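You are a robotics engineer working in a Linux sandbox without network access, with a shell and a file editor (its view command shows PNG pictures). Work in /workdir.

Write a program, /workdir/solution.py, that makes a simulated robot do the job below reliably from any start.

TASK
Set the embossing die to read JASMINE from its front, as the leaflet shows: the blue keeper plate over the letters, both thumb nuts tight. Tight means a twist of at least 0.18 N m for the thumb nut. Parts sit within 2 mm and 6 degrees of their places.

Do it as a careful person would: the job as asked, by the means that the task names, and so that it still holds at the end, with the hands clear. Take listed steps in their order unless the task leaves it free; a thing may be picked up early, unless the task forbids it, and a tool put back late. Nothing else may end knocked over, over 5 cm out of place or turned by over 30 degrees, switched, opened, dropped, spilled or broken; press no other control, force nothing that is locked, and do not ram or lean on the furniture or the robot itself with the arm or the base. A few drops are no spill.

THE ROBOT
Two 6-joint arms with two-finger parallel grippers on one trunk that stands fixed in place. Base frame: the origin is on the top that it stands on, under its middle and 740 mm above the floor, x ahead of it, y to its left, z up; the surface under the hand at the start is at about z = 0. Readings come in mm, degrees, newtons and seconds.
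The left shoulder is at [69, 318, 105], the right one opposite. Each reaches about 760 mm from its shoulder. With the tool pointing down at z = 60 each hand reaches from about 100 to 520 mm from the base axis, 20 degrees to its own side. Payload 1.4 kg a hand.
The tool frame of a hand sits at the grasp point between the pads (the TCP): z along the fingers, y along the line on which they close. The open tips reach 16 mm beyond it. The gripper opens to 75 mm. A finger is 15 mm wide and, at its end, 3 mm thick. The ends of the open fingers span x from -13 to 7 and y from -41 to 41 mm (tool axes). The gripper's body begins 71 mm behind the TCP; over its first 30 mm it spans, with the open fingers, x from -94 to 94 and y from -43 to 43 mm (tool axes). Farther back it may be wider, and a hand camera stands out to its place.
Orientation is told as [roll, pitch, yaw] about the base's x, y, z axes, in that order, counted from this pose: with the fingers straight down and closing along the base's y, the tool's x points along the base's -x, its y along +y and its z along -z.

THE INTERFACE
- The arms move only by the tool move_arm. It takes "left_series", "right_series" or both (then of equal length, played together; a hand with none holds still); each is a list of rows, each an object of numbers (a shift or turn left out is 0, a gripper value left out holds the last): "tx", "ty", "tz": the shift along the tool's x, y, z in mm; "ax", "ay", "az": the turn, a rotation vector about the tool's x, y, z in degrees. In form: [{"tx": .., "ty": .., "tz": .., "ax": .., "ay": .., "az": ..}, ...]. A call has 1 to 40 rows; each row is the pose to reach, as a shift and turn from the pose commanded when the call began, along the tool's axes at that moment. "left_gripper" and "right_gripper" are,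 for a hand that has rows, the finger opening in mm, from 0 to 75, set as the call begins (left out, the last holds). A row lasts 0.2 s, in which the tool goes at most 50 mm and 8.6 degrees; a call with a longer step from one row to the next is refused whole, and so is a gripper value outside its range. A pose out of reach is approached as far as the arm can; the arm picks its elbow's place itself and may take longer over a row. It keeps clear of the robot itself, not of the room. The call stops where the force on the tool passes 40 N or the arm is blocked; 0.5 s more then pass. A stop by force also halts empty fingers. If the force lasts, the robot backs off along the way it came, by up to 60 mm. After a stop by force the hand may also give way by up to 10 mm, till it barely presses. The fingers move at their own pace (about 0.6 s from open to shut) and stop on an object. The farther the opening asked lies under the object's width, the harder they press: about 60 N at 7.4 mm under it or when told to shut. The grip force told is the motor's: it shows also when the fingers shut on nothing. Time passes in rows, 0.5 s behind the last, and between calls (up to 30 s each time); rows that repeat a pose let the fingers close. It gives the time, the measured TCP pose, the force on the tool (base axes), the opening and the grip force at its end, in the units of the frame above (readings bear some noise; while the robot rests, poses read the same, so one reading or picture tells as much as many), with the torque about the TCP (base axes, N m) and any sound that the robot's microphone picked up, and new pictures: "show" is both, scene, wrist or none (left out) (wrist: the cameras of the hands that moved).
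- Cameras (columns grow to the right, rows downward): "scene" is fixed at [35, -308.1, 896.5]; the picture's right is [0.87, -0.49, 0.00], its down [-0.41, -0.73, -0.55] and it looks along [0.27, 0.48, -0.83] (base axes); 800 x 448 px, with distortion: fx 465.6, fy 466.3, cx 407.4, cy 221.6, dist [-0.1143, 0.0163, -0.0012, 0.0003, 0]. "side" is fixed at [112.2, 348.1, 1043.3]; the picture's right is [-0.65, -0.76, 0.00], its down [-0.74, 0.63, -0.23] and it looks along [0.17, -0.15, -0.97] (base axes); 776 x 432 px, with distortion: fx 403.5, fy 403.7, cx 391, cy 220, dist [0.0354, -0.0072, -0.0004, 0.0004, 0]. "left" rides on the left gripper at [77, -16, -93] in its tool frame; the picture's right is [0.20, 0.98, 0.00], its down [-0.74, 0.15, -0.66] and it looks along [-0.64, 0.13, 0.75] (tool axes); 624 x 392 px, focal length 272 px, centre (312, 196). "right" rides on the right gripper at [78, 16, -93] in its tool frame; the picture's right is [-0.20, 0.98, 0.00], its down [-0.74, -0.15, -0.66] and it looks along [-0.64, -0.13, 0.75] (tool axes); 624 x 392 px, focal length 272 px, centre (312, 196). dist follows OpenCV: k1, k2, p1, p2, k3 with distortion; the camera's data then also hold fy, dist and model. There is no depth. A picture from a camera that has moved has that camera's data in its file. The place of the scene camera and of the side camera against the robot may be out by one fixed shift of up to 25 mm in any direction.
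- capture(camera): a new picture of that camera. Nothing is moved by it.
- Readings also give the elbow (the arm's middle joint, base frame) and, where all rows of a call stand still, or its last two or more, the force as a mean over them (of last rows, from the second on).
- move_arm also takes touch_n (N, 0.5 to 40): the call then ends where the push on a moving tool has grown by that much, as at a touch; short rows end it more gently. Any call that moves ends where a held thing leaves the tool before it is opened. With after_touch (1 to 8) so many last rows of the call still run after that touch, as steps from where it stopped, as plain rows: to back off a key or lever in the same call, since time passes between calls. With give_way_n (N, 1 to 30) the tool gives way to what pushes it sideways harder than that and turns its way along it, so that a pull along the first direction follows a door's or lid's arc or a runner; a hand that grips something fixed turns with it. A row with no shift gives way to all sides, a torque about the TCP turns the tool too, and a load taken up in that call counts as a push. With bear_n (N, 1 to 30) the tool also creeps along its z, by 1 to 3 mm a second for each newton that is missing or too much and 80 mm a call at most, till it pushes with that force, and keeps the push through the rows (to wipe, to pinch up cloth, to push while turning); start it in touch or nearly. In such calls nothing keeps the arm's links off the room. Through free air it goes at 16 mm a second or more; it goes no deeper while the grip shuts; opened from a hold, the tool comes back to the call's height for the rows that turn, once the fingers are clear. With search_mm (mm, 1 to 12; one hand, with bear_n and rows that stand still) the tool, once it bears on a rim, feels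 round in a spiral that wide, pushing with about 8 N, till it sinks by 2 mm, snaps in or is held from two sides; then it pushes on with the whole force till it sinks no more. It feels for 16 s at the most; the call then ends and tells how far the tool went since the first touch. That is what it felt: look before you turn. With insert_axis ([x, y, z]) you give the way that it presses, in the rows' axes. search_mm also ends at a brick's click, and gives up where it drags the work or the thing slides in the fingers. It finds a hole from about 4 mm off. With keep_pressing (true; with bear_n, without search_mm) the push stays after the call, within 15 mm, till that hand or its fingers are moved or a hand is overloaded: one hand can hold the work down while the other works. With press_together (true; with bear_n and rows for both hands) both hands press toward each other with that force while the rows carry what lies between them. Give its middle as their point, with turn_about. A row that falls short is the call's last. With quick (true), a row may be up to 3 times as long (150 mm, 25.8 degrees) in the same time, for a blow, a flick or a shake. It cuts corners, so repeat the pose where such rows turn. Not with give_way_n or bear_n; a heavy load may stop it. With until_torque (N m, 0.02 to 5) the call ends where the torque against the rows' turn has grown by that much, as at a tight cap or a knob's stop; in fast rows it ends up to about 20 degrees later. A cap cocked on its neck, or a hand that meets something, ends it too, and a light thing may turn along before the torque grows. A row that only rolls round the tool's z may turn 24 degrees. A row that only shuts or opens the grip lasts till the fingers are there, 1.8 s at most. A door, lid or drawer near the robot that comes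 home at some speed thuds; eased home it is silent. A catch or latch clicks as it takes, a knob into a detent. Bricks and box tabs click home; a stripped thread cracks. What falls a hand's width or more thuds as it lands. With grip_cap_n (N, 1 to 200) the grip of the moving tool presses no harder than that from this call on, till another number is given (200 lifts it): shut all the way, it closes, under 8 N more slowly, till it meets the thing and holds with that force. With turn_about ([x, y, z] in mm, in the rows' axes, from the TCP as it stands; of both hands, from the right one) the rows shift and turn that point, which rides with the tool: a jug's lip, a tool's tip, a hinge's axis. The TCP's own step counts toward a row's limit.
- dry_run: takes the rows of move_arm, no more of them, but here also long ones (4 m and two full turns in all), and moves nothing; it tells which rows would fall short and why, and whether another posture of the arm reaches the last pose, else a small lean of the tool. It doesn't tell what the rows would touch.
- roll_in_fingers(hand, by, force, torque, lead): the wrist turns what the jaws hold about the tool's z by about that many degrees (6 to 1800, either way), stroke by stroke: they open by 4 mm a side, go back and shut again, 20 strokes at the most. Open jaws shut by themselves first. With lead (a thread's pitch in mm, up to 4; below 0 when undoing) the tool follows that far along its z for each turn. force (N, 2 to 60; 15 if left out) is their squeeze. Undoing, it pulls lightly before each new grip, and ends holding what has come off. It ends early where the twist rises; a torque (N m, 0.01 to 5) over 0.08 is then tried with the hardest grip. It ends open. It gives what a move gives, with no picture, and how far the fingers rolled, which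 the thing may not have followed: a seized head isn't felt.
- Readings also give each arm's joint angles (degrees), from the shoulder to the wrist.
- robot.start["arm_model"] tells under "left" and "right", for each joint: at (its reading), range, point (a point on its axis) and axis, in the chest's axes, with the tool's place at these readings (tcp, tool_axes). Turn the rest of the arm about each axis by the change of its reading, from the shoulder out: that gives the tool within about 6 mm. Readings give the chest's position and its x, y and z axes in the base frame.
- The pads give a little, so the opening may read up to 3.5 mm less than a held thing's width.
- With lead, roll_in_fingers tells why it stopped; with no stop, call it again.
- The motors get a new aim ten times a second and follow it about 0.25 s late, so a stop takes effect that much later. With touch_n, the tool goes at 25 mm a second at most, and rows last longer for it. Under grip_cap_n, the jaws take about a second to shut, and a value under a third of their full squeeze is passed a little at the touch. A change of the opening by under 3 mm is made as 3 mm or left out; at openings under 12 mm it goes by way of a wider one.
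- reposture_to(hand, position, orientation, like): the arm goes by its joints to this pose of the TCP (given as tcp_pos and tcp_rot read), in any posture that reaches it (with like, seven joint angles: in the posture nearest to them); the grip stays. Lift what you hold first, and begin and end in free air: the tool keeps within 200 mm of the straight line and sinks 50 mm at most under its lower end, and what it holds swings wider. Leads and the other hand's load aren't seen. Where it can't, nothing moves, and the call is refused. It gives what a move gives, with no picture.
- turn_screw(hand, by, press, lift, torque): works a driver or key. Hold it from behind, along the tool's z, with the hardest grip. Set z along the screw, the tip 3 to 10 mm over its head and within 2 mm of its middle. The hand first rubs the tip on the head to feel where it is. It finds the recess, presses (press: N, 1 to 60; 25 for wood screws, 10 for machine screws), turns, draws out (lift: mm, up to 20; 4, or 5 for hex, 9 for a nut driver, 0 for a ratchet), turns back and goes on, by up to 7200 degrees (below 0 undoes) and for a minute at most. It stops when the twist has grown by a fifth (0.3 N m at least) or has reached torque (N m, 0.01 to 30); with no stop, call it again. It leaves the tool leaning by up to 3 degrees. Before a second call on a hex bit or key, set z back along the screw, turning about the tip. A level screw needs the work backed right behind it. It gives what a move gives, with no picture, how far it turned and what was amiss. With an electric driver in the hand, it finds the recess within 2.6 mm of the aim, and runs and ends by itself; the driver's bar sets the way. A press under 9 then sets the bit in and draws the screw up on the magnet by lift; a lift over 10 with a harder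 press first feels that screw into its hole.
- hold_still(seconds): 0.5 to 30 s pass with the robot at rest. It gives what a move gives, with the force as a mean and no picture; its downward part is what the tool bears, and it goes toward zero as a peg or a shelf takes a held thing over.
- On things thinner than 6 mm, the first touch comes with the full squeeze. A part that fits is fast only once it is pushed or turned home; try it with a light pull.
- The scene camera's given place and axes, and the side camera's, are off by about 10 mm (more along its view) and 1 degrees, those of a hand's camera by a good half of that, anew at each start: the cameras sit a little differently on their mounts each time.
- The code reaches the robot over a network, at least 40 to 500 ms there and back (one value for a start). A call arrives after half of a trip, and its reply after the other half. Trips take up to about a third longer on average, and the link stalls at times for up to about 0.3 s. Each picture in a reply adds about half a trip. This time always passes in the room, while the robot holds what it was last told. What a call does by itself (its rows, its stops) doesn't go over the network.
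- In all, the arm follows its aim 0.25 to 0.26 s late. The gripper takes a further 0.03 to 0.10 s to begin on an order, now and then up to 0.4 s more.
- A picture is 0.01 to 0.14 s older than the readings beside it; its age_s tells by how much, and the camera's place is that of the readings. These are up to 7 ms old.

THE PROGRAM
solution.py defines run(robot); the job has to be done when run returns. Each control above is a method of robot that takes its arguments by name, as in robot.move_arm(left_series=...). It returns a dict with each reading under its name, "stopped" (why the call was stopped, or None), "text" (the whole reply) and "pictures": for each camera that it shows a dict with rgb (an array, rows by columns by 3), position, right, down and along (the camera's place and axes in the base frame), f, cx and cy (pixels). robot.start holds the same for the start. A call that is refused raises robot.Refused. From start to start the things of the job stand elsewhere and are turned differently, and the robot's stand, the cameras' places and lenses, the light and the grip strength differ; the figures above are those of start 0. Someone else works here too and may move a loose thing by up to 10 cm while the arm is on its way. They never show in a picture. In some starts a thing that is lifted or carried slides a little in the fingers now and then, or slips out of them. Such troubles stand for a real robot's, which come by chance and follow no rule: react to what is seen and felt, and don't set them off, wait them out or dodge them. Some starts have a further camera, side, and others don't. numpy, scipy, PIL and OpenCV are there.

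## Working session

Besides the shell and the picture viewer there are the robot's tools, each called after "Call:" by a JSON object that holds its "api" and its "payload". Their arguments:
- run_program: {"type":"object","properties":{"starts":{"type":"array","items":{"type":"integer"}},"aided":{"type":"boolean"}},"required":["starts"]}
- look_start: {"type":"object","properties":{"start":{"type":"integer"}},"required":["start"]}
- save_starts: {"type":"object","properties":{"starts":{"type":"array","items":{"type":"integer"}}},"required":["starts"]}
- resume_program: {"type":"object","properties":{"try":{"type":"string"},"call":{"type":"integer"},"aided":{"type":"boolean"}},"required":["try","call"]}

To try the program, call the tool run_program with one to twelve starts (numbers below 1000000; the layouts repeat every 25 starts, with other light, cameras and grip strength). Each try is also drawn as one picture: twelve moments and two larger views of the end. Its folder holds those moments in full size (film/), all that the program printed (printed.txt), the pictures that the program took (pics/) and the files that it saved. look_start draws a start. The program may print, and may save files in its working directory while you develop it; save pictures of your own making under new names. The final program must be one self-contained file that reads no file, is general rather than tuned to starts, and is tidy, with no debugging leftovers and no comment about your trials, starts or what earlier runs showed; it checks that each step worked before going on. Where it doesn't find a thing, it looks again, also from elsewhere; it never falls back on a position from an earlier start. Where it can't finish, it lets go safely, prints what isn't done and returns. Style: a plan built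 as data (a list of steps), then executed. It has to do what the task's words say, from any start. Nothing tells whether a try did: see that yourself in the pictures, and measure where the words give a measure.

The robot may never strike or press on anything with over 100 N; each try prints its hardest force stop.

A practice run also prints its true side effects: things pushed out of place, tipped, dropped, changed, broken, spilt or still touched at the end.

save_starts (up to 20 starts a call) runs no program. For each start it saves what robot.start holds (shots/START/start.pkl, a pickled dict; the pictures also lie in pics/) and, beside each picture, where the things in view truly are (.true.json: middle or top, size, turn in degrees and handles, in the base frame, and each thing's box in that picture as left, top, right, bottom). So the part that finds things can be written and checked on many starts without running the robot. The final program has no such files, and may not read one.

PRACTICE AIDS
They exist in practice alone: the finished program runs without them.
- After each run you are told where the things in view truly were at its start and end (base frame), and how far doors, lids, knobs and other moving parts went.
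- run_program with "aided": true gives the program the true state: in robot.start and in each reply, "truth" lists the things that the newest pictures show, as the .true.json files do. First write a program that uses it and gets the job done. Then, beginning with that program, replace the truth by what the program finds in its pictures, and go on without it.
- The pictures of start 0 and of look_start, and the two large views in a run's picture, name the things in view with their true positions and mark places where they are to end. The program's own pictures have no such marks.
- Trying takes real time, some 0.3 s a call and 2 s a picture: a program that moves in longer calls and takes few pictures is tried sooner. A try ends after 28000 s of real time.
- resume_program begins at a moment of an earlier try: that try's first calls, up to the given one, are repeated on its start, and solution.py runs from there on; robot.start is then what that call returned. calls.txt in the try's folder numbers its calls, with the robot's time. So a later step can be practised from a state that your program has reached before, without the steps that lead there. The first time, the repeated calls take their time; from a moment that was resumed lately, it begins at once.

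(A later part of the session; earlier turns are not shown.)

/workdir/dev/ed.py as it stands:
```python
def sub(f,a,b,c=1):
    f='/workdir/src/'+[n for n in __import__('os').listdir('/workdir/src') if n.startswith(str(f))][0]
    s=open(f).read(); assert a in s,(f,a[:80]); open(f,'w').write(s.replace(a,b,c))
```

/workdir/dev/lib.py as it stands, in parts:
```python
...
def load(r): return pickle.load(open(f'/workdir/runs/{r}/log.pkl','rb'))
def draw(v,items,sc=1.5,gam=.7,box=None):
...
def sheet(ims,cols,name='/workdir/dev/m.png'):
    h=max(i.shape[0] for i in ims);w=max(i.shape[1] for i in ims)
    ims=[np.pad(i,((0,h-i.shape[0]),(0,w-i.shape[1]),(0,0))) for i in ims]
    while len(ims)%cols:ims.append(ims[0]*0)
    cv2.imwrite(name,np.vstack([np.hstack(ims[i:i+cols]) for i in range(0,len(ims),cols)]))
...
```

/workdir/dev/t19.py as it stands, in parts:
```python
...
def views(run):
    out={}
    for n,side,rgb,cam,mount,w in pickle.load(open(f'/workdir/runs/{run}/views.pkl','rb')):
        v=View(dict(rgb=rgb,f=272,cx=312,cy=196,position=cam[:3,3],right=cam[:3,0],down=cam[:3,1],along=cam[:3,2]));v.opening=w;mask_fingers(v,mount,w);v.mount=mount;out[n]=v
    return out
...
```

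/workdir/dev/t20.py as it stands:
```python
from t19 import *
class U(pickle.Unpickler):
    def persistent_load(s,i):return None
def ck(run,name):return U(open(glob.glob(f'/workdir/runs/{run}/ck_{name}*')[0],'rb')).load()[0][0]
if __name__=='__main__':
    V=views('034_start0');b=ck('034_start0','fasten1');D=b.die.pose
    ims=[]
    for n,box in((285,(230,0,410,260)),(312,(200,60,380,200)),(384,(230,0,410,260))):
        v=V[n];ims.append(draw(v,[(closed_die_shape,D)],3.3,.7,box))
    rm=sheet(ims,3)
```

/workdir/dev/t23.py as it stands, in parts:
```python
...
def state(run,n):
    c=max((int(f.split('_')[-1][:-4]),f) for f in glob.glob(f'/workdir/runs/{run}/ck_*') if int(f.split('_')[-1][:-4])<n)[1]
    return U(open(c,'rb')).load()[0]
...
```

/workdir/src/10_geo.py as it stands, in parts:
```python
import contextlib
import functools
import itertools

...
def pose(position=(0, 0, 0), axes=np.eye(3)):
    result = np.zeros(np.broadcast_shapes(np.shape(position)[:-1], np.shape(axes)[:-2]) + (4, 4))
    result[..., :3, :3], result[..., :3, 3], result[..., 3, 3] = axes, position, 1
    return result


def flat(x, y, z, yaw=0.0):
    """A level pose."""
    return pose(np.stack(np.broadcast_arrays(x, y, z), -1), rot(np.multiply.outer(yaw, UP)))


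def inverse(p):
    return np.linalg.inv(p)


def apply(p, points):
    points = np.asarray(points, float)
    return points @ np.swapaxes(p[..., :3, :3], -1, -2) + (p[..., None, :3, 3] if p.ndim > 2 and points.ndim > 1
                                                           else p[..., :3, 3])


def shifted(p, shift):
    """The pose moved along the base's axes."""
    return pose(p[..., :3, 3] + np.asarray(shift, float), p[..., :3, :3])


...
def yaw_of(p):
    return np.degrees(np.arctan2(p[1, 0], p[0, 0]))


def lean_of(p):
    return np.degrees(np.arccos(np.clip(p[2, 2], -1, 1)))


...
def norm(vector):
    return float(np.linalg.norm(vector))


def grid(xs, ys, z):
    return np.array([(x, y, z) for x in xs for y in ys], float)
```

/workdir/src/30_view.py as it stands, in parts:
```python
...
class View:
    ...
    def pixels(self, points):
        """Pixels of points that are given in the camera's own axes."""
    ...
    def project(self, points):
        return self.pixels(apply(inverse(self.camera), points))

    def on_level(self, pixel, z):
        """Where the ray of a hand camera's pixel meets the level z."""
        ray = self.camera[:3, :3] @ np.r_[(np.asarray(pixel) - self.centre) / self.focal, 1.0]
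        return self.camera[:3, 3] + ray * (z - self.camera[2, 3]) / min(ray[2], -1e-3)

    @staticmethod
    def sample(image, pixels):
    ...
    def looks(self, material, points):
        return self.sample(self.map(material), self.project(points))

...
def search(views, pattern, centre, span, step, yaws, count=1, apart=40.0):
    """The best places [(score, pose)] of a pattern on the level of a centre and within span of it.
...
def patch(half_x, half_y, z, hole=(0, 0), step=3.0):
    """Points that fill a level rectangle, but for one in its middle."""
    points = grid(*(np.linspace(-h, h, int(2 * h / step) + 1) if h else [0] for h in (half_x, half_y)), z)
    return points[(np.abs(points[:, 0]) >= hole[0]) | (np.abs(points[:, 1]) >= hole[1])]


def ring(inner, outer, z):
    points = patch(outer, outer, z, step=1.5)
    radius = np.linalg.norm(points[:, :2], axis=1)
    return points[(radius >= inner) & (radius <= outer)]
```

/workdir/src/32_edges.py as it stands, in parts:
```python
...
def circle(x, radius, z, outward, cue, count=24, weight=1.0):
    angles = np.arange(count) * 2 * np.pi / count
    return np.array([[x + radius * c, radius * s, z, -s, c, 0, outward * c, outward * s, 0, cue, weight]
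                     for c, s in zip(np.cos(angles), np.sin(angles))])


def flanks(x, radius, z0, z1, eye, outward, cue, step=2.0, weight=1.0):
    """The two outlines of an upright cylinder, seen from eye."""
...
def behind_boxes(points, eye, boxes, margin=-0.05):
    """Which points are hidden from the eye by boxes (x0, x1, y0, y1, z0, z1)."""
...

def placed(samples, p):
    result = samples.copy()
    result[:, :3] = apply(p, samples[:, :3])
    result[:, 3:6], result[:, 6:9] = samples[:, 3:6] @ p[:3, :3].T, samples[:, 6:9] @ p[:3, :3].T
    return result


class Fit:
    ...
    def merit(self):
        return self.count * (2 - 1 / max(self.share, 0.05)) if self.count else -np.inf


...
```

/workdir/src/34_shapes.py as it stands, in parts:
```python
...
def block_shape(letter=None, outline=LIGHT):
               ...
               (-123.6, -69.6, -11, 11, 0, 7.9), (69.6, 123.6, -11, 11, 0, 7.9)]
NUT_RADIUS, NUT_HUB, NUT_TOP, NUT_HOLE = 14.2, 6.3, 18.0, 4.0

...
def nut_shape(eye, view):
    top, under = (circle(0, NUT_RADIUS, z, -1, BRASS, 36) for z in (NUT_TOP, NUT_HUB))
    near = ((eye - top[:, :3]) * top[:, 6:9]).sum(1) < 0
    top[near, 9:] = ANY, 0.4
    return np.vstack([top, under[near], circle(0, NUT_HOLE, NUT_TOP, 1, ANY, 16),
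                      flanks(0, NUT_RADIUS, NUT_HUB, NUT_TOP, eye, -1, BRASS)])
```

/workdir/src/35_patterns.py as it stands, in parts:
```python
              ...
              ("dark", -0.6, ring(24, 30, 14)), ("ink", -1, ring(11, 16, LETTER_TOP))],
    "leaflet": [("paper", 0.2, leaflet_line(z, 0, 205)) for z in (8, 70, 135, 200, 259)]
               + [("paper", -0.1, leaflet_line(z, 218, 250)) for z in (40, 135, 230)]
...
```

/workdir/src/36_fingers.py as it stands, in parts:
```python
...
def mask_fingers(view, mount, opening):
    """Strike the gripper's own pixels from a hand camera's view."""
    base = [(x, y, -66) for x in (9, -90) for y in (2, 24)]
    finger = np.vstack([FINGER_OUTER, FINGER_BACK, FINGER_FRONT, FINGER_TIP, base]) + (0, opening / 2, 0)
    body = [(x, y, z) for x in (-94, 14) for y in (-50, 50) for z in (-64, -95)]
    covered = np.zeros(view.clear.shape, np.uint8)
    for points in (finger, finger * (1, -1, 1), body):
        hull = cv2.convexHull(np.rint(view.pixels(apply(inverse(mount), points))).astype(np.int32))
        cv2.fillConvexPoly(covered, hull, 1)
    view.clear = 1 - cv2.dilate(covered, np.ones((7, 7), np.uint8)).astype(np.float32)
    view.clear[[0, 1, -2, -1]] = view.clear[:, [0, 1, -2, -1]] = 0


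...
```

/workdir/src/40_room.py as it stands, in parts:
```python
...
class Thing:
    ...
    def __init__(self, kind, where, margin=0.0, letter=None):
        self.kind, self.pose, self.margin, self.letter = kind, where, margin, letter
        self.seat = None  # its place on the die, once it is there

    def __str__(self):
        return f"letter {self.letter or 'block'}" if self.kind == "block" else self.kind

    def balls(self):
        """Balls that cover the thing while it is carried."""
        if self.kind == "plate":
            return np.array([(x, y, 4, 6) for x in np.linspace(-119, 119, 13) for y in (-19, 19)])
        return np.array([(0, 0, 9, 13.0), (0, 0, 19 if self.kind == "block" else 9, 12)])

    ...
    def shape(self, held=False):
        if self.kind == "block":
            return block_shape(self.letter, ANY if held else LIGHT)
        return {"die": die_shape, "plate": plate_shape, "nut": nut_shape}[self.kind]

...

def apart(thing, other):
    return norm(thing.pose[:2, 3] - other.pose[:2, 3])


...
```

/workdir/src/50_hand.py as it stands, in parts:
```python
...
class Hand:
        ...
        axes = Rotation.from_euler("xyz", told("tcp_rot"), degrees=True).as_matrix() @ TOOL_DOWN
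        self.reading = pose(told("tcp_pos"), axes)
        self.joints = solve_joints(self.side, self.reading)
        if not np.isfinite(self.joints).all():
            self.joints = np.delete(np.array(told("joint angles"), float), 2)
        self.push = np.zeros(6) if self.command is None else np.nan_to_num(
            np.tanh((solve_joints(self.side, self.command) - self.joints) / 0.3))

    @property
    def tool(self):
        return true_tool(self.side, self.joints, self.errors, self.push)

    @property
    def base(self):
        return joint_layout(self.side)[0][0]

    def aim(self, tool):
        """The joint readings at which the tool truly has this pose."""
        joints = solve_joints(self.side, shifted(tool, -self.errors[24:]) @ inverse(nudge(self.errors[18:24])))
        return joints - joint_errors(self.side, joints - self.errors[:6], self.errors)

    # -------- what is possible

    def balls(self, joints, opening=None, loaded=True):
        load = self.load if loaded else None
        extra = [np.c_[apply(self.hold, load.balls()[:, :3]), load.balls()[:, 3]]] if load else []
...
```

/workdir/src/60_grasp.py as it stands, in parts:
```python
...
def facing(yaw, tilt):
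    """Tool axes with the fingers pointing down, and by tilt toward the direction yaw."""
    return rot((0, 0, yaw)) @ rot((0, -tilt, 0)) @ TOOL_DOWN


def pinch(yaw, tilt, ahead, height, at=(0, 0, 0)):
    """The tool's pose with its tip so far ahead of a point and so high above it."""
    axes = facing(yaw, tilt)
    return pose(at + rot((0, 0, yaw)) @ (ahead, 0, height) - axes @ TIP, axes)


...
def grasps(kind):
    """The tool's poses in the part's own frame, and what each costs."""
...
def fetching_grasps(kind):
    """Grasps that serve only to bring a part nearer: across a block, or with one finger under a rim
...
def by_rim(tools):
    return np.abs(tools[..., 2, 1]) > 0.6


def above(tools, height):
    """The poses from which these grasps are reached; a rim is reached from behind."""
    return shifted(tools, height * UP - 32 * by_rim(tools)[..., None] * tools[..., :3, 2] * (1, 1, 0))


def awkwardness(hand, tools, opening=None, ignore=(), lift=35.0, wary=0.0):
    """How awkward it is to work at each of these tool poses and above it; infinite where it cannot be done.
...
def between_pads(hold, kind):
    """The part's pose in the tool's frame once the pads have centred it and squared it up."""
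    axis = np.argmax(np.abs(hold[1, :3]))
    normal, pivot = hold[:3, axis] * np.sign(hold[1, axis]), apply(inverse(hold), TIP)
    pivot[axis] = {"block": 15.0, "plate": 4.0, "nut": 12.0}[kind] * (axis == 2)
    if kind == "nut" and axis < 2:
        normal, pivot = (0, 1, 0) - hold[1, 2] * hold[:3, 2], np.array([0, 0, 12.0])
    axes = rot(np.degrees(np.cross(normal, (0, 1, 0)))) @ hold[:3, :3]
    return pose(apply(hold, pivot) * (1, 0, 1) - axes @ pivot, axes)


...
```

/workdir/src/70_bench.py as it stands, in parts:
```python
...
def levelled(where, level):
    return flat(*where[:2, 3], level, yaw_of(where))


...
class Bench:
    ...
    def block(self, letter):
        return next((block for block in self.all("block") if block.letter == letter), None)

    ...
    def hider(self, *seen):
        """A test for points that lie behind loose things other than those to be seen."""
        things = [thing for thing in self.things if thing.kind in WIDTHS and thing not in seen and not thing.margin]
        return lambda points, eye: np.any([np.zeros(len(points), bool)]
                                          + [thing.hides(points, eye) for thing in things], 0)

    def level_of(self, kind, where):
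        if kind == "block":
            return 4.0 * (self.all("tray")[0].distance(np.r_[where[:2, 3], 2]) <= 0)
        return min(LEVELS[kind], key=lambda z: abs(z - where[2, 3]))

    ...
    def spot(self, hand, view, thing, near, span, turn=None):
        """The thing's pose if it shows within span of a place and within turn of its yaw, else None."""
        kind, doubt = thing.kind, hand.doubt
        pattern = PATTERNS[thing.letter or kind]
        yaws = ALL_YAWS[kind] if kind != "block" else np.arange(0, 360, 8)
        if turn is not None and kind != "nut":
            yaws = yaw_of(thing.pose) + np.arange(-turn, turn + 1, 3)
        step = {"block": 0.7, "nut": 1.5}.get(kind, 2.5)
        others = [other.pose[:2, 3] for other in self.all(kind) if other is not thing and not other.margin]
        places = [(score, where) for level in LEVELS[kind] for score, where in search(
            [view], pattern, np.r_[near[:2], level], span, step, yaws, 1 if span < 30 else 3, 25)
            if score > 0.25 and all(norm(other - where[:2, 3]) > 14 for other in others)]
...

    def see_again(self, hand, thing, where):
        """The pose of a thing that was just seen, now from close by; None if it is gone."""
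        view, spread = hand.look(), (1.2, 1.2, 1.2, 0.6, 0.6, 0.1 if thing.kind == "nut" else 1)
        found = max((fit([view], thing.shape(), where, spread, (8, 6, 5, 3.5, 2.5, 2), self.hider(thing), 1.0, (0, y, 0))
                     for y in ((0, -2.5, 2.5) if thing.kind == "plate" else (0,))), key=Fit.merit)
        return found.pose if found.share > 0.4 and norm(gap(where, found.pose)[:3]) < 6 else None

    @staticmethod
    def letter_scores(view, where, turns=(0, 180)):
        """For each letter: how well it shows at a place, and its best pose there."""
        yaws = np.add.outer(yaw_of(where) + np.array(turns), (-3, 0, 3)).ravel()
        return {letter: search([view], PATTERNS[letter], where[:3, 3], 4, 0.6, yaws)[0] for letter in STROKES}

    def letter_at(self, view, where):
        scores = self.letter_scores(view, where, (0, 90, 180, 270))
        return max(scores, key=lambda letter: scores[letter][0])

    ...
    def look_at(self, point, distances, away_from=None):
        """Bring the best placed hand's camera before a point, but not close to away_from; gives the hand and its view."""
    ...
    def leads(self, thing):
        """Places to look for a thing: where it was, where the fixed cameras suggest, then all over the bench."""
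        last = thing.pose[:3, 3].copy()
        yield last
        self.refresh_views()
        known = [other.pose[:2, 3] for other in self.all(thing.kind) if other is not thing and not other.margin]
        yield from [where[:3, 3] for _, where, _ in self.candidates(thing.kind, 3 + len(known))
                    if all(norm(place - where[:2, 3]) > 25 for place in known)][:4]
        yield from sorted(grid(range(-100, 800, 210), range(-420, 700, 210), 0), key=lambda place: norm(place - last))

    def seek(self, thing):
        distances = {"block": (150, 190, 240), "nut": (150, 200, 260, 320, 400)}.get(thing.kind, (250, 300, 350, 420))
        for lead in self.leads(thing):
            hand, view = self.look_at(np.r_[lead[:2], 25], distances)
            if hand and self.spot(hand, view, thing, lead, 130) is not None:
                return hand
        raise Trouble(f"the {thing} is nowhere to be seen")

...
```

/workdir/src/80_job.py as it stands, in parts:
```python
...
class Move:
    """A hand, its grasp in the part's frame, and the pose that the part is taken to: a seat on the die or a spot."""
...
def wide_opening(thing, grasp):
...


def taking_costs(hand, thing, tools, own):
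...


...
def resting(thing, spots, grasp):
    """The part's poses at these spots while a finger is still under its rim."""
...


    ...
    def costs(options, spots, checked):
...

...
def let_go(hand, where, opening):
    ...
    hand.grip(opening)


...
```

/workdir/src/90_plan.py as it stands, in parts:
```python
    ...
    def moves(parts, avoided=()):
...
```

View /workdir/dev/m.png

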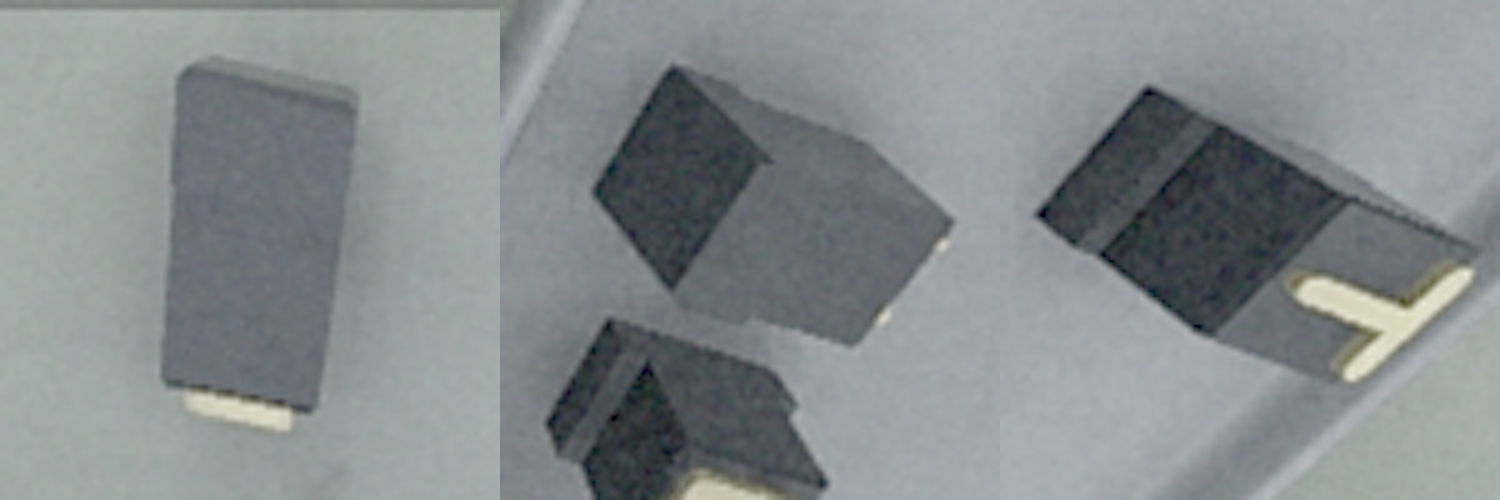

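```bash
cd /workdir; cp -r src dev/src_before_fallen
cd dev; cat > e1.py <<'E'
from ed import sub
# --- view: strike
sub(30,'''    @staticmethod
    def sample(image, pixels):''','''    def strike(self, pixels):
        """Leave out the part of the picture that these pixels span."""
        cv2.fillConvexPoly(self.clear, cv2.convexHull(np.rint(pixels).astype(np.int32)), 0)
        self.maps = {}

    @staticmethod
    def sample(image, pixels):''')
sub(30,'''    def on_level(self, pixel, z):
        """Where the ray of a hand camera's pixel meets the level z."""
        ray = self.camera[:3, :3] @ np.r_[(np.asarray(pixel) - self.centre) / self.focal, 1.0]
        return self.camera[:3, 3] + ray * (z - self.camera[2, 3]) / min(ray[2], -1e-3)

''','')
sub(36,'''    covered = np.zeros(view.clear.shape, np.uint8)
    for points in (finger, finger * (1, -1, 1), body):
        hull = cv2.convexHull(np.rint(view.pixels(apply(inverse(mount), points))).astype(np.int32))
        cv2.fillConvexPoly(covered, hull, 1)
    view.clear = 1 - cv2.dilate(covered, np.ones((7, 7), np.uint8)).astype(np.float32)
''','''    for points in (finger, finger * (1, -1, 1), body):
        view.strike(view.pixels(apply(inverse(mount), points)))
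    view.clear = cv2.erode(view.clear, np.ones((7, 7), np.uint8))
''')
# --- edges
sub(32,'''def placed(samples, p):''','''def edge_strength(view, samples, shifts):
    """How plainly edge samples in the base frame show after each of these shifts."""
    at = samples[:, :3] + shifts[:, None]
    high, low = (view.sample(view.soft, view.project(at + s * samples[:, 6:9])) for s in (1.3, -1.3))
    rise = ((high - low) * CUES[samples[:, 9].astype(int)]).sum(-1) / (high + low + 50)[..., :3].mean(-1)
    rise = np.where(samples[:, 9] == ANY, np.abs(rise), rise)
    return ((np.clip(10 * rise, -1, 1) - 0.3) * samples[:, 10] * view.looks("clear", at)).sum(1)


def placed(samples, p):''')
# --- shapes
sub(34,'NUT_RADIUS, NUT_HUB, NUT_TOP, NUT_HOLE = 14.2, 6.3, 18.0, 4.0','NUT_RADIUS, NUT_HUB, NUT_TOP, NUT_HOLE, HUB_RADIUS = 14.2, 6.3, 18.0, 4.0, 9.0')
sub(34,'''    top, under = (circle(0, NUT_RADIUS, z, -1, BRASS, 36) for z in (NUT_TOP, NUT_HUB))
    near = ((eye - top[:, :3]) * top[:, 6:9]).sum(1) < 0
    top[near, 9:] = ANY, 0.4
    return np.vstack([top, under[near], circle(0, NUT_HOLE, NUT_TOP, 1, ANY, 16),
                      flanks(0, NUT_RADIUS, NUT_HUB, NUT_TOP, eye, -1, BRASS)])
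''','''    way = 1 if eye[2] > 12 else -1
    face, back = (circle(0, NUT_RADIUS, z, -1, BRASS, 36) for z in (NUT_TOP, NUT_HUB)[::way])
    near = ((eye - face[:, :3]) * face[:, 6:9]).sum(1) < 0
    face[:, 8], back[:, 8], face[near, 9:] = -way, way, (ANY, 0.4)
    parts = [face, back[near], flanks(0, NUT_RADIUS, NUT_HUB, NUT_TOP, eye, -1, BRASS)]
    if abs(eye[2]) > 0.3 * norm(eye):
        parts.append(circle(0, NUT_HOLE, NUT_TOP * (way > 0), 1, ANY, 16))
    hub = np.vstack([circle(0, HUB_RADIUS, 0, -1, ANY), flanks(0, HUB_RADIUS, 0, NUT_HUB, eye, -1, ANY)])
    return np.vstack(parts + [hub] * bool(eye[2] < 0.3 * norm(eye)))


# How a part can lie on a level top: its turn, the height of its middle, and the grasps that it takes to stand it up.
MIDDLES = {"block": 15.0, "nut": 12.0, "plate": 4.0}
STANCES = {"block": [((0, 0, 0), 15, 0), ((0, 90, 0), 8, 1), ((99.6, 0, 0), 10.7, 1), ((180, 0, 0), 15, 2)],
           "nut": [((0, 0, 0), 12, 0), ((50.5, 0, 0), 14.6, 1), ((90, 0, 0), 14.2, 1), ((180, 0, 0), 6, 2)]}


def lying(kind, axes, middle):
    """A part's pose with these axes and its middle at a point."""
    return pose(middle - MIDDLES[kind] * axes[..., 2], axes)
''')
sub(35,'''    "leaflet": [("paper", 0.2''','''    "fallen block": [("dark", 1, ring(0, 9, 0)), ("dark", -1, ring(24, 32, 0))],
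    "fallen nut": [("brass", 1, ring(0, 9, 0)), ("brass", -1, ring(24, 32, 0))],
    "leaflet": [("paper", 0.2''')
# --- things
sub(40,'''        self.seat = None  # its place on the die, once it is there
''','''        self.seat = None  # its place on the die, once it is there
        self.fallen = False  # it may lie any way up, and on top of other things
''')
sub(40,'''    def balls(self):
        """Balls that cover the thing''','''    @property
    def toppled(self):
        return self.fallen and self.kind in STANCES

    @property
    def middle(self):
        return apply(self.pose, MIDDLES[self.kind] * UP)

    def balls(self):
        """Balls that cover the thing''')
sub(40,'return block_shape(self.letter, ANY if held else LIGHT)','return block_shape(None if self.fallen else self.letter, ANY if held else LIGHT)')
sub(60,'pivot[axis] = {"block": 15.0, "plate": 4.0, "nut": 12.0}[kind] * (axis == 2)','pivot[axis] = MIDDLES[kind] * (axis == 2)')
E
python3 e1.py; cat > ../src/65_fallen.py <<'E'
# ---------------------------------------------------------------- parts that have fallen

FLOORS = {"tray": (140, 68, 4.0), "die": (*DIE_HALF, 0.0), "plate": (*PLATE_HALF, PLATE_TOP)}  # half sizes and top
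SWING = (-40, -34, -26, -15, 0, 15, 26, 34, 40, 45)  # the tilts at which the hand works close to the bench top


def floor_at(things, point):
    """The height of the topmost flat thing under a point."""
    return max((thing.pose[2, 3] + FLOORS[thing.kind][2] for thing in things if thing.kind in FLOORS
                and (np.abs(apply(inverse(thing.pose), point)[:2]) < FLOORS[thing.kind][:2]).all()), default=0.0)


def ink_shown(view, where):
    """How much of a letter shows at the head of a block."""
    points = np.vstack([patch(6, 7, z, step=1.0) for z in (27.5, 29.5)])
    points = points[~behind_boxes(points, apply(inverse(where), view.camera[:3, 3]), BLOCK_BOXES)]
    return float(np.sqrt(view.looks("ink", apply(where, points)).sum())) if len(points) else 0.0


def fit_stances(view, kind, place, hidden):
    """The best fit of a block or a nut that lies any way up on the top at a place, and its merit."""
    shape, shifts = block_shape() if kind == "block" else nut_shape, grid(*[np.arange(-12, 13, 1.5)] * 2, 0)
    fits = []
    for turn, height, _ in STANCES[kind]:
        guesses = []
        for yaw in range(0, 360 if 0 < norm(turn) < 180 else {"block": 180, "nut": 1}[kind], 15):
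            where = lying(kind, rot(yaw * UP) @ rot(turn), place + height * UP)
            samples = placed(shape(apply(inverse(where), view.camera[:3, 3]), view), where)
            strengths = edge_strength(view, samples, shifts)
            guesses.append((strengths.max(), shifted(where, shifts[np.argmax(strengths)])))
        fits += [fit([view], shape, where, (6, 6, 2, 4, 4, 8), (5, 4, 3, 2, 2), hidden, 1.0)
                 for _, where in sorted(guesses, key=lambda guess: -guess[0])[:4]]
    merits = [found.merit() + (6 * ink_shown(view, found.pose) if kind == "block" else 0) for found in fits]
    return fits[np.argmax(merits)], max(merits)


E
cat > t37.py <<'E'
from t23 import *
import lib
def strike_known(b,v,thing):
    for o in b.all(thing.kind):
        if o is not thing and not o.margin:
            v.strike(v.project(apply(o.pose,np.vstack([grid((x0-1,x1+1),(y0-1,y1+1),z) for x0,x1,y0,y1,z0,z1 in SOLIDS[o.kind] for z in(z0,z1+1)]))))
ims=[]
for run,n,L in(('036_start47',70,'E'),('036_start35',229,'N')):
    v=views(run)[n];b,step=state(run,n)
    for t in b.things:t.fallen=False
    th=b.block(L);strike_known(b,v,th)
    near={'E':(576,306),'N':(223,11)}[L]
    C=search([v],PATTERNS['fallen block'],np.r_[near,12.],130,2,[0],4,25);items=[]
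    for sc,w in C:
        t=time.time();p=w[:3,3]*(1,1,0);p[2]=floor_at(b.things,p)
        f,m=fit_stances(v,'block',p,b.hider(th));print(run,round(sc,2),p,f'{f.share:.2f} {f.count} {m:.0f} lean {lean_of(f.pose):.0f}',apply(f.pose,15*UP),round(time.time()-t,1));items.append((block_shape(),f.pose))
    ims.append(draw(v,items,2,.6,(180,0,624,300)))
sheet(ims,2)
E
rm -f m.png; python3 t37.py
```

```text
036_start47 0.49 [610. 292.   0.] 0.74 69 124 lean 100 [611.37 290.01  11.01] 0.5
036_start47 0.42 [644. 404.   4.] 0.91 29 26 lean 0 [648.91 414.14  18.87] 0.6
036_start47 0.18 [562. 354.   4.] 1.00 30 32 lean 100 [567.67 363.73  14.71] 0.5
036_start47 0.15 [638. 430.   4.] 0.59 22 7 lean 1 [650.26 419.29  19.11] 0.5
036_start35 0.91 [177.  53.   4.] 0.83 76 66 lean 97 [173.74  56.97  16.04] 0.5
036_start35 0.89 [215. 141.   4.] 0.78 40 88 lean 1 [220.54 143.35  18.81] 0.5
036_start35 0.47 [339.  27.   0.] 0.50 34 0 lean 90 [345.01  33.14   7.69] 0.6
036_start35 0.28 [239.  43.   4.] 0.29 22 -24 lean 1 [244.46  42.31  18.72] 0.5
```

View /workdir/dev/m.png

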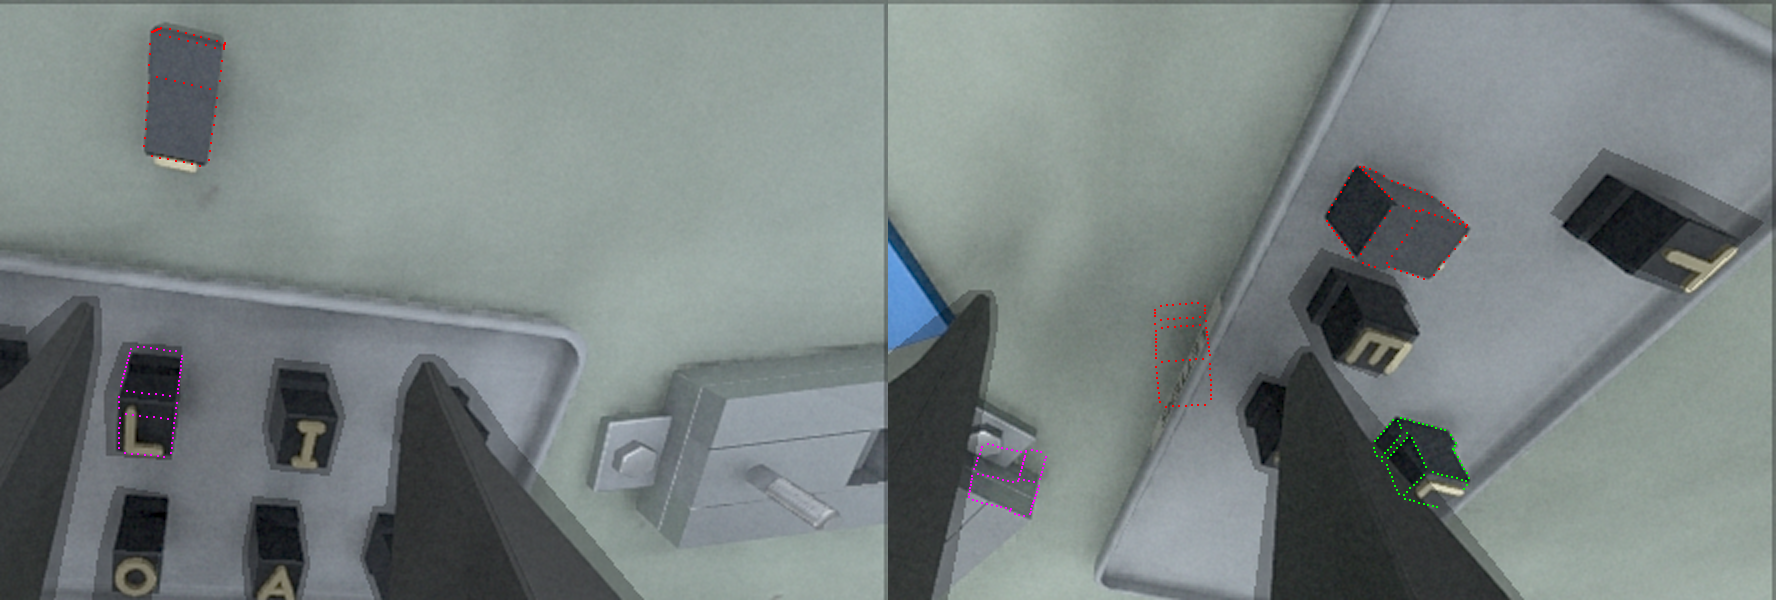

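```bash
cd /workdir/dev; grep -n "tray \[" ../runs/036_start*/out.txt | cut -c1-330; cat > e2.py <<'E'
from ed import sub
sub(65,'''    return float(np.sqrt(view.looks("ink", apply(where, points)).sum())) if len(points) else 0.0''',
'''    return min(1.0, np.sqrt(view.looks("ink", apply(where, points)).sum()) / 4) if len(points) else 0.0''')
sub(65,'(6 * ink_shown(view, found.pose) if kind == "block" else 0)','(25 * ink_shown(view, found.pose) if kind == "block" else 0)')
s=open('/workdir/src/65_fallen.py').read()
s+='''def fit_fallen(view, thing, others, near, span, hidden):
    """The plausible fits, best first, of a part that may lie anyhow within span of a place."""
    if thing.kind == "plate":
        guesses = [where @ pose((x, 0, 0)) for z in (0, 16, 32) for x in (0, -20, 20) for _, where in
                   search([view], PATTERNS["plate"], np.r_[near[:2], z], span, 2.5, np.arange(0, 180, 4))]
        found = max((fit([view], plate_shape, guess, (15, 15, 10, 8, 5, 4), (14, 10, 8, 7, 5, 3.5, 2.5, 2), hidden, 1.5)
                     for guess in guesses), key=Fit.merit)
        return [found] if found.share > 0.55 and found.count > 120 else []
    view = copy.deepcopy(view)
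    alike = [other for other in others if other.kind == thing.kind and not other.margin]
    for other in alike:
        view.strike(view.project(apply(other.pose, corners_of(SOLIDS[other.kind]))))
    for die in [other for other in others if other.kind == "die" and thing.kind == "block"]:
        for x in POCKETS:
            view.strike(view.project(apply(die.pose, grid((x - 9, x + 9), (-13, 13), 0))))
    eye, fits = view.camera[:3, 3], []
    for score, blob in search([view], PATTERNS[f"fallen {thing.kind}"], np.r_[near[:2], 12], span, 2, [0], 4, 25):
        def on_ray(level):
            return eye + (blob[:3, 3] - eye) * (eye[2] - level - 12) / (eye[2] - 12) - 12 * UP
        fits += [fit_stances(view, thing.kind, on_ray(level), hidden) for level in
                 {floor_at(others, on_ray(z)) for z in (0, DIE_TOP)} if score > 0.15]
    return [found for found, _ in sorted(fits, key=lambda pair: -pair[1]) if found.share > 0.55 and found.count > 30
            and all(norm(apply(found.pose, MIDDLES[thing.kind] * UP) - other.middle) > 16 for other in alike)]


def toppled_grasps(thing, floor):
    """Sets of the tool's poses in a toppled part's own frame, one for each direction of closing, with their costs."""
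    axes, middle = thing.pose[:3, :3], thing.middle
    headings = [np.degrees(np.arctan2(y, x)) for x, y, z in axes.T[::-2] if abs(z) < 0.75][:1]
    for yaw in np.add.outer(headings or [0], np.arange(0, 360, 30 if thing.kind == "nut" else 90)).ravel():
        closing = np.abs(facing(yaw, 0)[:, 1] @ axes)
        square = max(closing[2], np.hypot(*closing[:2]) if thing.kind == "nut" else closing.max())
        if square > 0.9:
            tools = np.array([pinch(yaw, tilt, 0.07 * tilt, max(-4, floor + 2.8 + 0.1 * abs(tilt) - middle[2]), middle)
                              for tilt in SWING])
            yield inverse(thing.pose) @ tools, np.abs(SWING) / 40 + 40 * (1 - square)


def righting_attitudes(kind, grasp):
    """The poses over a spot in which a part can be let go so that it settles in a stance, with their costs."""
    def folded(up):
        return (*np.abs(up[:2]), up[2]) if kind == "block" else (0, np.hypot(*up[:2]), up[2])

    for tilt, (turn, height, grasps_left) in itertools.product(SWING, STANCES[kind]):
        axes = facing(0, tilt) @ grasp[:3, :3].T
        lean = np.degrees(np.arccos(min(1, np.dot(folded(axes[2]), folded(rot(turn)[2])))))
        attitude = lying(kind, rot(-yaw_of(axes) * UP) @ axes, (height + lean / 7) * UP)
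        balls = np.vstack([FINGER_BALLS, HAND_BALLS])
        if lean < (15 if grasps_left else 22) and (apply(attitude @ grasp, balls[:, :3])[:, 2] > balls[:, 3]).all():
            yield attitude, 8 * grasps_left + lean / 9 + (tilt / 35) ** 2


'''
open('/workdir/src/65_fallen.py','w').write(s)
sub(0,'import contextlib\n','import contextlib\nimport copy\n') if 0 else sub('00','import contextlib\n','import contextlib\nimport copy\n')
sub(40,'''def apart(thing, other):''','''def corners_of(boxes):
    return np.array([corner for box in boxes for corner in itertools.product(*np.reshape(box, (3, 2)))])


def apart(thing, other):''')
# --- bench
sub(70,'''    def see_again(self, hand, thing, where):''','''    def spot_fallen(self, hand, view, thing, near, span):
        """The same for a part that may have fallen; it no longer counts as such if it stands as it should."""
        others = [other for other in self.things if other is not thing]
        for found in fit_fallen(view, thing, others, near, span, self.hider(thing)):
            if lean_of(found.pose) > 8 or abs(found.pose[2, 3] - self.level_of(thing.kind, found.pose)) > 5:
                thing.pose, thing.margin, thing.fallen = found.pose, 0, True
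                return found.pose
            was_fallen, thing.fallen = thing.fallen, False
            where = self.spot(hand, view, thing, found.pose[:3, 3], 10)
            if where is not None:
                return where
            thing.fallen = was_fallen
        return None

    def see_again(self, hand, thing, where):''')
sub(70,'''        kind, doubt = thing.kind, hand.doubt
''','''        if thing.fallen:
            return self.spot_fallen(hand, view, thing, near, span)
        kind, doubt = thing.kind, hand.doubt
''')
sub(70,'''        last = thing.pose[:3, 3].copy()
        yield last
''','''        last = thing.pose[:3, 3].copy()
        yield from [last] * (1 + thing.fallen)
''')
sub(70,'''        for lead in self.leads(thing):
            hand, view = self.look_at(np.r_[lead[:2], 25], distances)
            if hand and self.spot(hand, view, thing, lead, 130) is not None:
                return hand
''','''        eye = None
        for lead in self.leads(thing):
            hand, view = self.look_at(np.r_[lead[:2], 25], distances, eye)
            if hand is None:
                continue
            if self.spot(hand, view, thing, lead, 130) is not None:
                return hand
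            if thing.kind in STANCES and not thing.fallen and self.spot_fallen(hand, view, thing, lead, 130) is not None:
                return hand
            eye = view.camera[:3, 3]
''')
E
python3 e2.py; grep -n "by_rim\|wide_opening\|resting" ../src/*.py | cut -c1-170
```

```text
../runs/036_start33/out.txt:23:[47|122s] tray [('J', 330, 56, 9, 0), ('A', 283, 45, 12, 0), ('S', 318, 110, 15, 0), ('M', 176, 78, 12, 0), ('I', 271, 100, 15, 0), ('N', 141, 11, 12, 0), ('E', 189, 22, 12, 0), ('T', 128, 67, 15, 0), ('O', 236, 34, 9, 0)]
../runs/036_start35/out.txt:23:[47|129s] tray [('J', 331, 127, 23, 0), ('A', 287, 108, 23, 0), ('S', 310, 179, 23, 0), ('M', 176, 120, 23, 0), ('I', 266, 160, 23, 0), ('N', 152, 48, 23, 0), ('E', 198, 67, 20, 0), ('T', 130, 101, 23, 0), ('O', 242, 90, 20, 0)]
../runs/036_start39/out.txt:23:[53|113s] tray [('J', 415, 457, -87, 0), ('A', 411, 505, -84, 0), ('S', 471, 462, -84, 0), ('M', 459, 606, -87, 0), ('I', 467, 510, -87, 0), ('N', 397, 650, -87, 0), ('E', 401, 601, -87, 0), ('T', 454, 655, -84, 0), ('O', 406, 553, -81, 0), ('L', 462, 565, 93, 0)]
../runs/036_start39/out.txt:52:[89|193s] tray [('J', 415, 457, -87, 0), ('A', 410, 505, -84, 0), ('S', 471, 462, -81, 0), ('M', 458, 605, -87, 0), ('I', 467, 510, -87, 0), ('N', 397, 648, -87, 0), ('E', 315, 165, -90, 0), ('T', 462, 560, 96, 0), ('O', 406, 553, -81, 0), ('L', 453, 657, 93, 0)]
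../runs/036_start39/out.txt:57:[99|211s] tray [('J', 415, 457, -87, 0), ('A', 410, 504, -84, 0), ('S', 471, 462, -81, 0), ('M', 458, 605, -87, 0), ('I', 467, 510, -87, 0), ('N', 397, 649, -87, 0), ('E', 315, 165, -90, 0), ('T', 453, 654, -87, 0), ('O', 406, 553, -81, 0), ('L', 461, 564, 93, 0)]
../runs/036_start41/out.txt:23:[60|128s] tray [('J', 360, 303, -147, 0), ('A', 398, 330, -144, 0), ('S', 391, 258, -144, 0), ('M', 504, 343, -144, 0), ('I', 429, 285, -144, 0), ('N', 510, 414, -144, 0), ('E', 474, 387, -144, 0), ('T', 541, 370, -141, 0), ('O', 436, 357, -144, 0), ('L', 467, 312, -147, 0)]
../runs/036_start41/out.txt:27:[68|152s] tray [('J', 362, 303, -140, 0), ('A', 399, 330, -143, 0), ('S', 393, 258, -140, 0), ('M', 510, 342, -143, 0), ('I', 431, 286, -143, 0), ('N', 516, 412, -143, 0), ('E', 478, 386, -143, 0), ('T', 548, 369, -143, 0), ('O', 438, 357, -137, 0), ('L', 469, 312, -143, 0)]
../runs/036_start41/out.txt:31:[76|178s] tray [('J', 361, 303, -144, 0), ('A', 399, 330, -147, 0), ('S', 393, 258, -141, 0), ('M', 511, 341, -144, 0), ('I', 430, 286, -144, 0), ('N', 517, 412, -144, 0), ('E', 479, 385, -144, 0), ('T', 548, 368, -144, 0), ('O', 436, 357, -144, 0), ('L', 468, 312, -144, 0)]
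../runs/036_start41/out.txt:35:[84|203s] tray [('J', 362, 303, -144, 0), ('A', 399, 329, -147, 0), ('S', 393, 258, -141, 0), ('M', 511, 342, -144, 0), ('I', 431, 285, -144, 0), ('N', 516, 412, -144, 0), ('E', 479, 385, -144, 0), ('T', 548, 368, -144, 0), ('O', 437, 356, -144, 0), ('L', 469, 311, -144, 0)]
../runs/036_start41/out.txt:39:[92|229s] tray [('J', 361, 303, -144, 0), ('A', 399, 330, -144, 0), ('S', 393, 258, -141, 0), ('M', 511, 342, -144, 0), ('I', 431, 286, -144, 0), ('N', 517, 412, -144, 0), ('E', 479, 385, -144, 0), ('T', 548, 368, -144, 0), ('O', 437, 357, -144, 0), ('L', 469, 312, -144, 0)]
../runs/036_start41/out.txt:43:[100|254s] tray [('J', 362, 303, -144, 0), ('A', 399, 329, -147, 0), ('S', 393, 258, -141, 0), ('M', 511, 341, -144, 0), ('I', 431, 285, -144, 0), ('N', 517, 411, -144, 0), ('E', 479, 384, -144, 0), ('T', 548, 367, -144, 0), ('O', 438, 356, -144, 0), ('L', 469, 311, -144, 0)]
../runs/036_start47/out.txt:23:[51|144s] tray [('J', 460, 356, -145, 0), ('A', 500, 382, -148, 0), ('S', 490, 308, -145, 0), ('M', 611, 386, -145, 0), ('I', 530, 335, -148, 0), ('N', 626, 463, -145, 0), ('E', 583, 437, -145, 0), ('T', 656, 415, -145, 0), ('O', 541, 409, -151, 0), ('L', 571, 360, -145, 0)]
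../src/60_grasp.py:56:def by_rim(tools):
../src/60_grasp.py:62:    return shifted(tools, height * UP - 32 * by_rim(tools)[..., None] * tools[..., :3, 2] * (1, 1, 0))
../src/80_job.py:13:def wide_opening(thing, grasp):
../src/80_job.py:14:    return RIM_OPENING if by_rim(thing.pose @ grasp) else min(75.0, WIDTHS[thing.kind] + 19 + 8 * (thing.kind == "plate"))
../src/80_job.py:18:    return own + hand.doubt / 2 + awkwardness(hand, thing.pose @ tools, wide_opening(thing, tools[0]), [thing])
../src/80_job.py:38:def resting(thing, spots, grasp):
../src/80_job.py:40:    return shifted(spots, 12.5 * UP * (thing.kind == "plate") * by_rim(grasp))
../src/80_job.py:62:        return np.array([cost + awkwardness(hand, resting(thing, spots, grasp) @ grasp,
../src/80_job.py:63:                                            wide_opening(thing, grasp) if checked else None, [thing], 45, 12)
../src/80_job.py:78:            return Move(total.min(), hand, grasp, resting(thing, spots[some[np.argmin(total)]], grasp), False)
../src/80_job.py:141:    return abs(hand.width - ({"plate": 8.0, "nut": 11.7}[kind] if by_rim(hold) else across) + 0.5) < 3
../src/80_job.py:182:    if by_rim(tool):
../src/80_job.py:191:    height = 35 + 2.5 * max(0, tilt_of(tool) - 28) * (not by_rim(tool))
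../src/80_job.py:193:        hand.travel(hand.eased(above(tool, height + more), 60), opening=wide_opening(thing, move.grasp))
../src/80_job.py:204:        tool = above(where @ move.grasp, 1.5) if by_rim(move.grasp) else where @ move.grasp
../src/80_job.py:230:    for share in (0.4, -0.06) if by_rim(tool) else ():
../src/80_job.py:235:        let_go(hand, thing.pose, wide_opening(thing, grasp))
../src/80_job.py:247:    tool = move.goal @ (move.grasp if by_rim(move.grasp) else inverse(hand.hold))
../src/80_job.py:252:    let_go(hand, levelled(move.goal, 0), RIM_OPENING if by_rim(tool) else WIDTHS[thing.kind] + 12)Traceback (most recent call last):
  File "/workdir/dev/e2.py", line 60, in <module>
    sub(0,'import contextlib\n','import contextlib\nimport copy\n') if 0 else sub('00','import contextlib\n','import contextlib\nimport copy\n')
                                                                              ~~~^^^^^^^^^^^^^^^^^^^^^^^^^^^^^^^^^^^^^^^^^^^^^^^^^^^^^^^^^^^^^^^
  File "/workdir/dev/ed.py", line 3, in sub
    s=open(f).read(); assert a in s,(f,a[:80]); open(f,'w').write(s.replace(a,b,c))
                             ^^^^^^
AssertionError: ('/workdir/src/00_head.py', 'import contextlib\n')
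```

```bash
cd /workdir/dev; python3 - <<'E'
s=open('e2.py').read()
i=s.index("sub(0,'import contextlib");j=s.index('\n',i)
open('e3.py','w').write("from ed import sub\nsub(10,'import contextlib\\n','import contextlib\\nimport copy\\n')"+s[j:])
E
python3 e3.py; cat > e4.py <<'E'
from ed import sub
sub(80,'''def wide_opening(thing, grasp):
    return RIM_OPENING if by_rim(thing.pose @ grasp) else min(75.0, WIDTHS[thing.kind] + 19 + 8 * (thing.kind == "plate"))
''','''def wide_opening(thing, grasp):
    if thing.toppled:
        return 11 + np.ptp(corners_of(SOLIDS[thing.kind]), axis=0) @ grasp[:3, 1] ** 2
    return RIM_OPENING if by_rim(grasp) else min(75.0, WIDTHS[thing.kind] + 19 + 8 * (thing.kind == "plate"))
''')
sub(80,'''        moves.append(Move(costs[seat, k] + 0.2 * hand.parked, hand, tools[k], seats[seat], True))
''','''        cost = np.inf if thing.toppled else costs[seat, k] + 0.2 * hand.parked
        moves.append(Move(cost, hand, tools[k], seats[seat], True))
''')
sub(80,'''def resting(thing, spots, grasp):
    """The part's poses at these spots while a finger is still under its rim."""
    return shifted(spots, 12.5 * UP * (thing.kind == "plate") * by_rim(grasp))


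''','''def first_grasps(bench, thing):
    """The ways [(cost, hand, grasp, attitude)] to take a part and hold it over a spot so that it can be let go."""
    if thing.toppled:
        sets = list(toppled_grasps(thing, floor_at(bench.things, thing.middle)))
    else:
        sets = [grasps(thing.kind), fetching_grasps(thing.kind)]
    holder = [[(0, hand, inverse(hand.hold))] for hand in bench.hands if hand.load is thing]
    ways = []
    for options in holder or [cheapest(zip(taking_costs(hand, thing, *kinds), itertools.repeat(hand), kinds[0]))
                              for hand in bench.hands for kinds in sets]:
        for cost, hand, grasp in options:
            finger_under = pose(12.5 * UP * (thing.kind == "plate") * by_rim(grasp))
            ways += [(cost + more, hand, grasp, attitude) for attitude, more in
                     (righting_attitudes(thing.kind, grasp) if thing.toppled else [(finger_under, 0)])]
    return cheapest(ways, 40)


def cheapest(options, count=10):
    return sorted((option for option in options if np.isfinite(option[0])), key=lambda option: option[0])[:count]


''')
sub(80,'''    def cheapest(options):
        return sorted((option for option in options if np.isfinite(option[0])), key=lambda option: option[0])[:10]

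    tools, own = grasps(thing.kind)
    firsts = [option for hand in bench.hands for kinds in ((tools, own), fetching_grasps(thing.kind))
              for option in cheapest(zip(taking_costs(hand, thing, *kinds), itertools.repeat(hand), kinds[0]))]
    if thing in [hand.load for hand in bench.hands]:
        firsts = [(0, hand, inverse(hand.hold)) for hand in bench.hands if hand.load is thing]
    seconds = [option for hand in bench.hands for option in cheapest(
''','''    tools, own = grasps(thing.kind)
    firsts = first_grasps(bench, thing)
    seconds = [(*option, pose()) for hand in bench.hands for option in cheapest(
''')
sub(80,'''        return np.array([cost + awkwardness(hand, resting(thing, spots, grasp) @ grasp,
                                            wide_opening(thing, grasp) if checked else None, [thing], 45, 12)
                         for cost, hand, grasp in options])
''','''        return np.array([cost + awkwardness(hand, spots @ attitude @ grasp,
                                            wide_opening(thing, grasp) if checked else None, [thing], 45, 12)
                         for cost, hand, grasp, attitude in options])
''')
sub(80,'''            _, hand, grasp = firsts[np.argmin(first[:, np.argmin(total)])]
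            return Move(total.min(), hand, grasp, resting(thing, spots[some[np.argmin(total)]], grasp), False)
''','''            _, hand, grasp, attitude = firsts[np.argmin(first[:, np.argmin(total)])]
            return Move(total.min(), hand, grasp, spots[some[np.argmin(total)]] @ attitude, False)
''')
sub(80,'''    kind, hold = hand.load.kind, inverse(hand.hold)
''','''    if hand.load.toppled:
        return 10 < hand.width < 33
    kind, hold = hand.load.kind, inverse(hand.hold)
''')
sub(80,'''        tool = above(where @ move.grasp, 1.5) if by_rim(move.grasp) else where @ move.grasp
''','''        tool = above(where @ move.grasp, 1.5 * by_rim(where @ move.grasp))
''')
sub(80,'''    tool = move.goal @ (move.grasp if by_rim(move.grasp) else inverse(hand.hold))
''','''    tool = move.goal @ (move.grasp if by_rim(hand.tool) else inverse(hand.hold))
''')
sub(80,'''    let_go(hand, levelled(move.goal, 0), RIM_OPENING if by_rim(tool) else WIDTHS[thing.kind] + 12)
    thing.margin = 1
''','''    let_go(hand, move.goal if thing.toppled else levelled(move.goal, 0), RIM_OPENING if by_rim(tool) else hand.width + 12)
    thing.margin = 1
''')
sub(80,'''            thing.seat = seat
''','''            thing.seat, thing.fallen = seat, False
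''')
sub(80,'''    for _ in range(7):
        if thing.margin:''','''    for _ in range(9):
        if thing.margin:''')
sub(80,'''        if norm(gap(expected, thing.pose)) > 12 or np.isinf(''','''        if thing.toppled != toppled or norm(gap(expected, thing.pose)) > 12 or np.isinf(''')
sub(80,'''    hand, grasp, expected = move.hand, move.grasp, thing.pose
''','''    hand, grasp, expected, toppled = move.hand, move.grasp, thing.pose, thing.toppled
''')
sub(90,'''            thing.margin = 1
        if hand.tool[2, 3] < 85:''','''            thing.margin, thing.fallen = 1, True
        if hand.tool[2, 3] < 85:''')
# keep the symmetric twin that lies nearest to the expected pose
sub(70,'''                thing.pose, thing.margin, thing.fallen = found.pose, 0, True
                return found.pose
''','''                thing.pose, thing.margin, thing.fallen = nearest_twin(thing, found.pose), 0, True
                return thing.pose
''')
sub(65,'''def toppled_grasps(thing, floor):''','''def nearest_twin(thing, where):
    """Of the poses that look just like this one: the nearest to the thing's own."""
    twins = where @ flat(0, 0, 0, np.arange(0, 360, 2 if thing.kind == "nut" else 180))
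    return twins[np.argmin(np.linalg.norm(gap(thing.pose, twins)[:, 3:], axis=1))]


def toppled_grasps(thing, floor):''')
E
python3 e4.py; grep -n "level_of" ../src/*.py | cut -c1-150
```

```text
../src/70_bench.py:125:    def level_of(self, kind, where):
../src/70_bench.py:133:        level = self.level_of(thing.kind, found.pose)
../src/70_bench.py:176:        guesses = [levelled(where, self.level_of(kind, where)) for _, where in places]
../src/70_bench.py:200:            if lean_of(found.pose) > 8 or abs(found.pose[2, 3] - self.level_of(thing.kind, found.pose)) > 5:
../src/70_bench.py:237:                if score > 0.4 and self.level_of("block", where):
```

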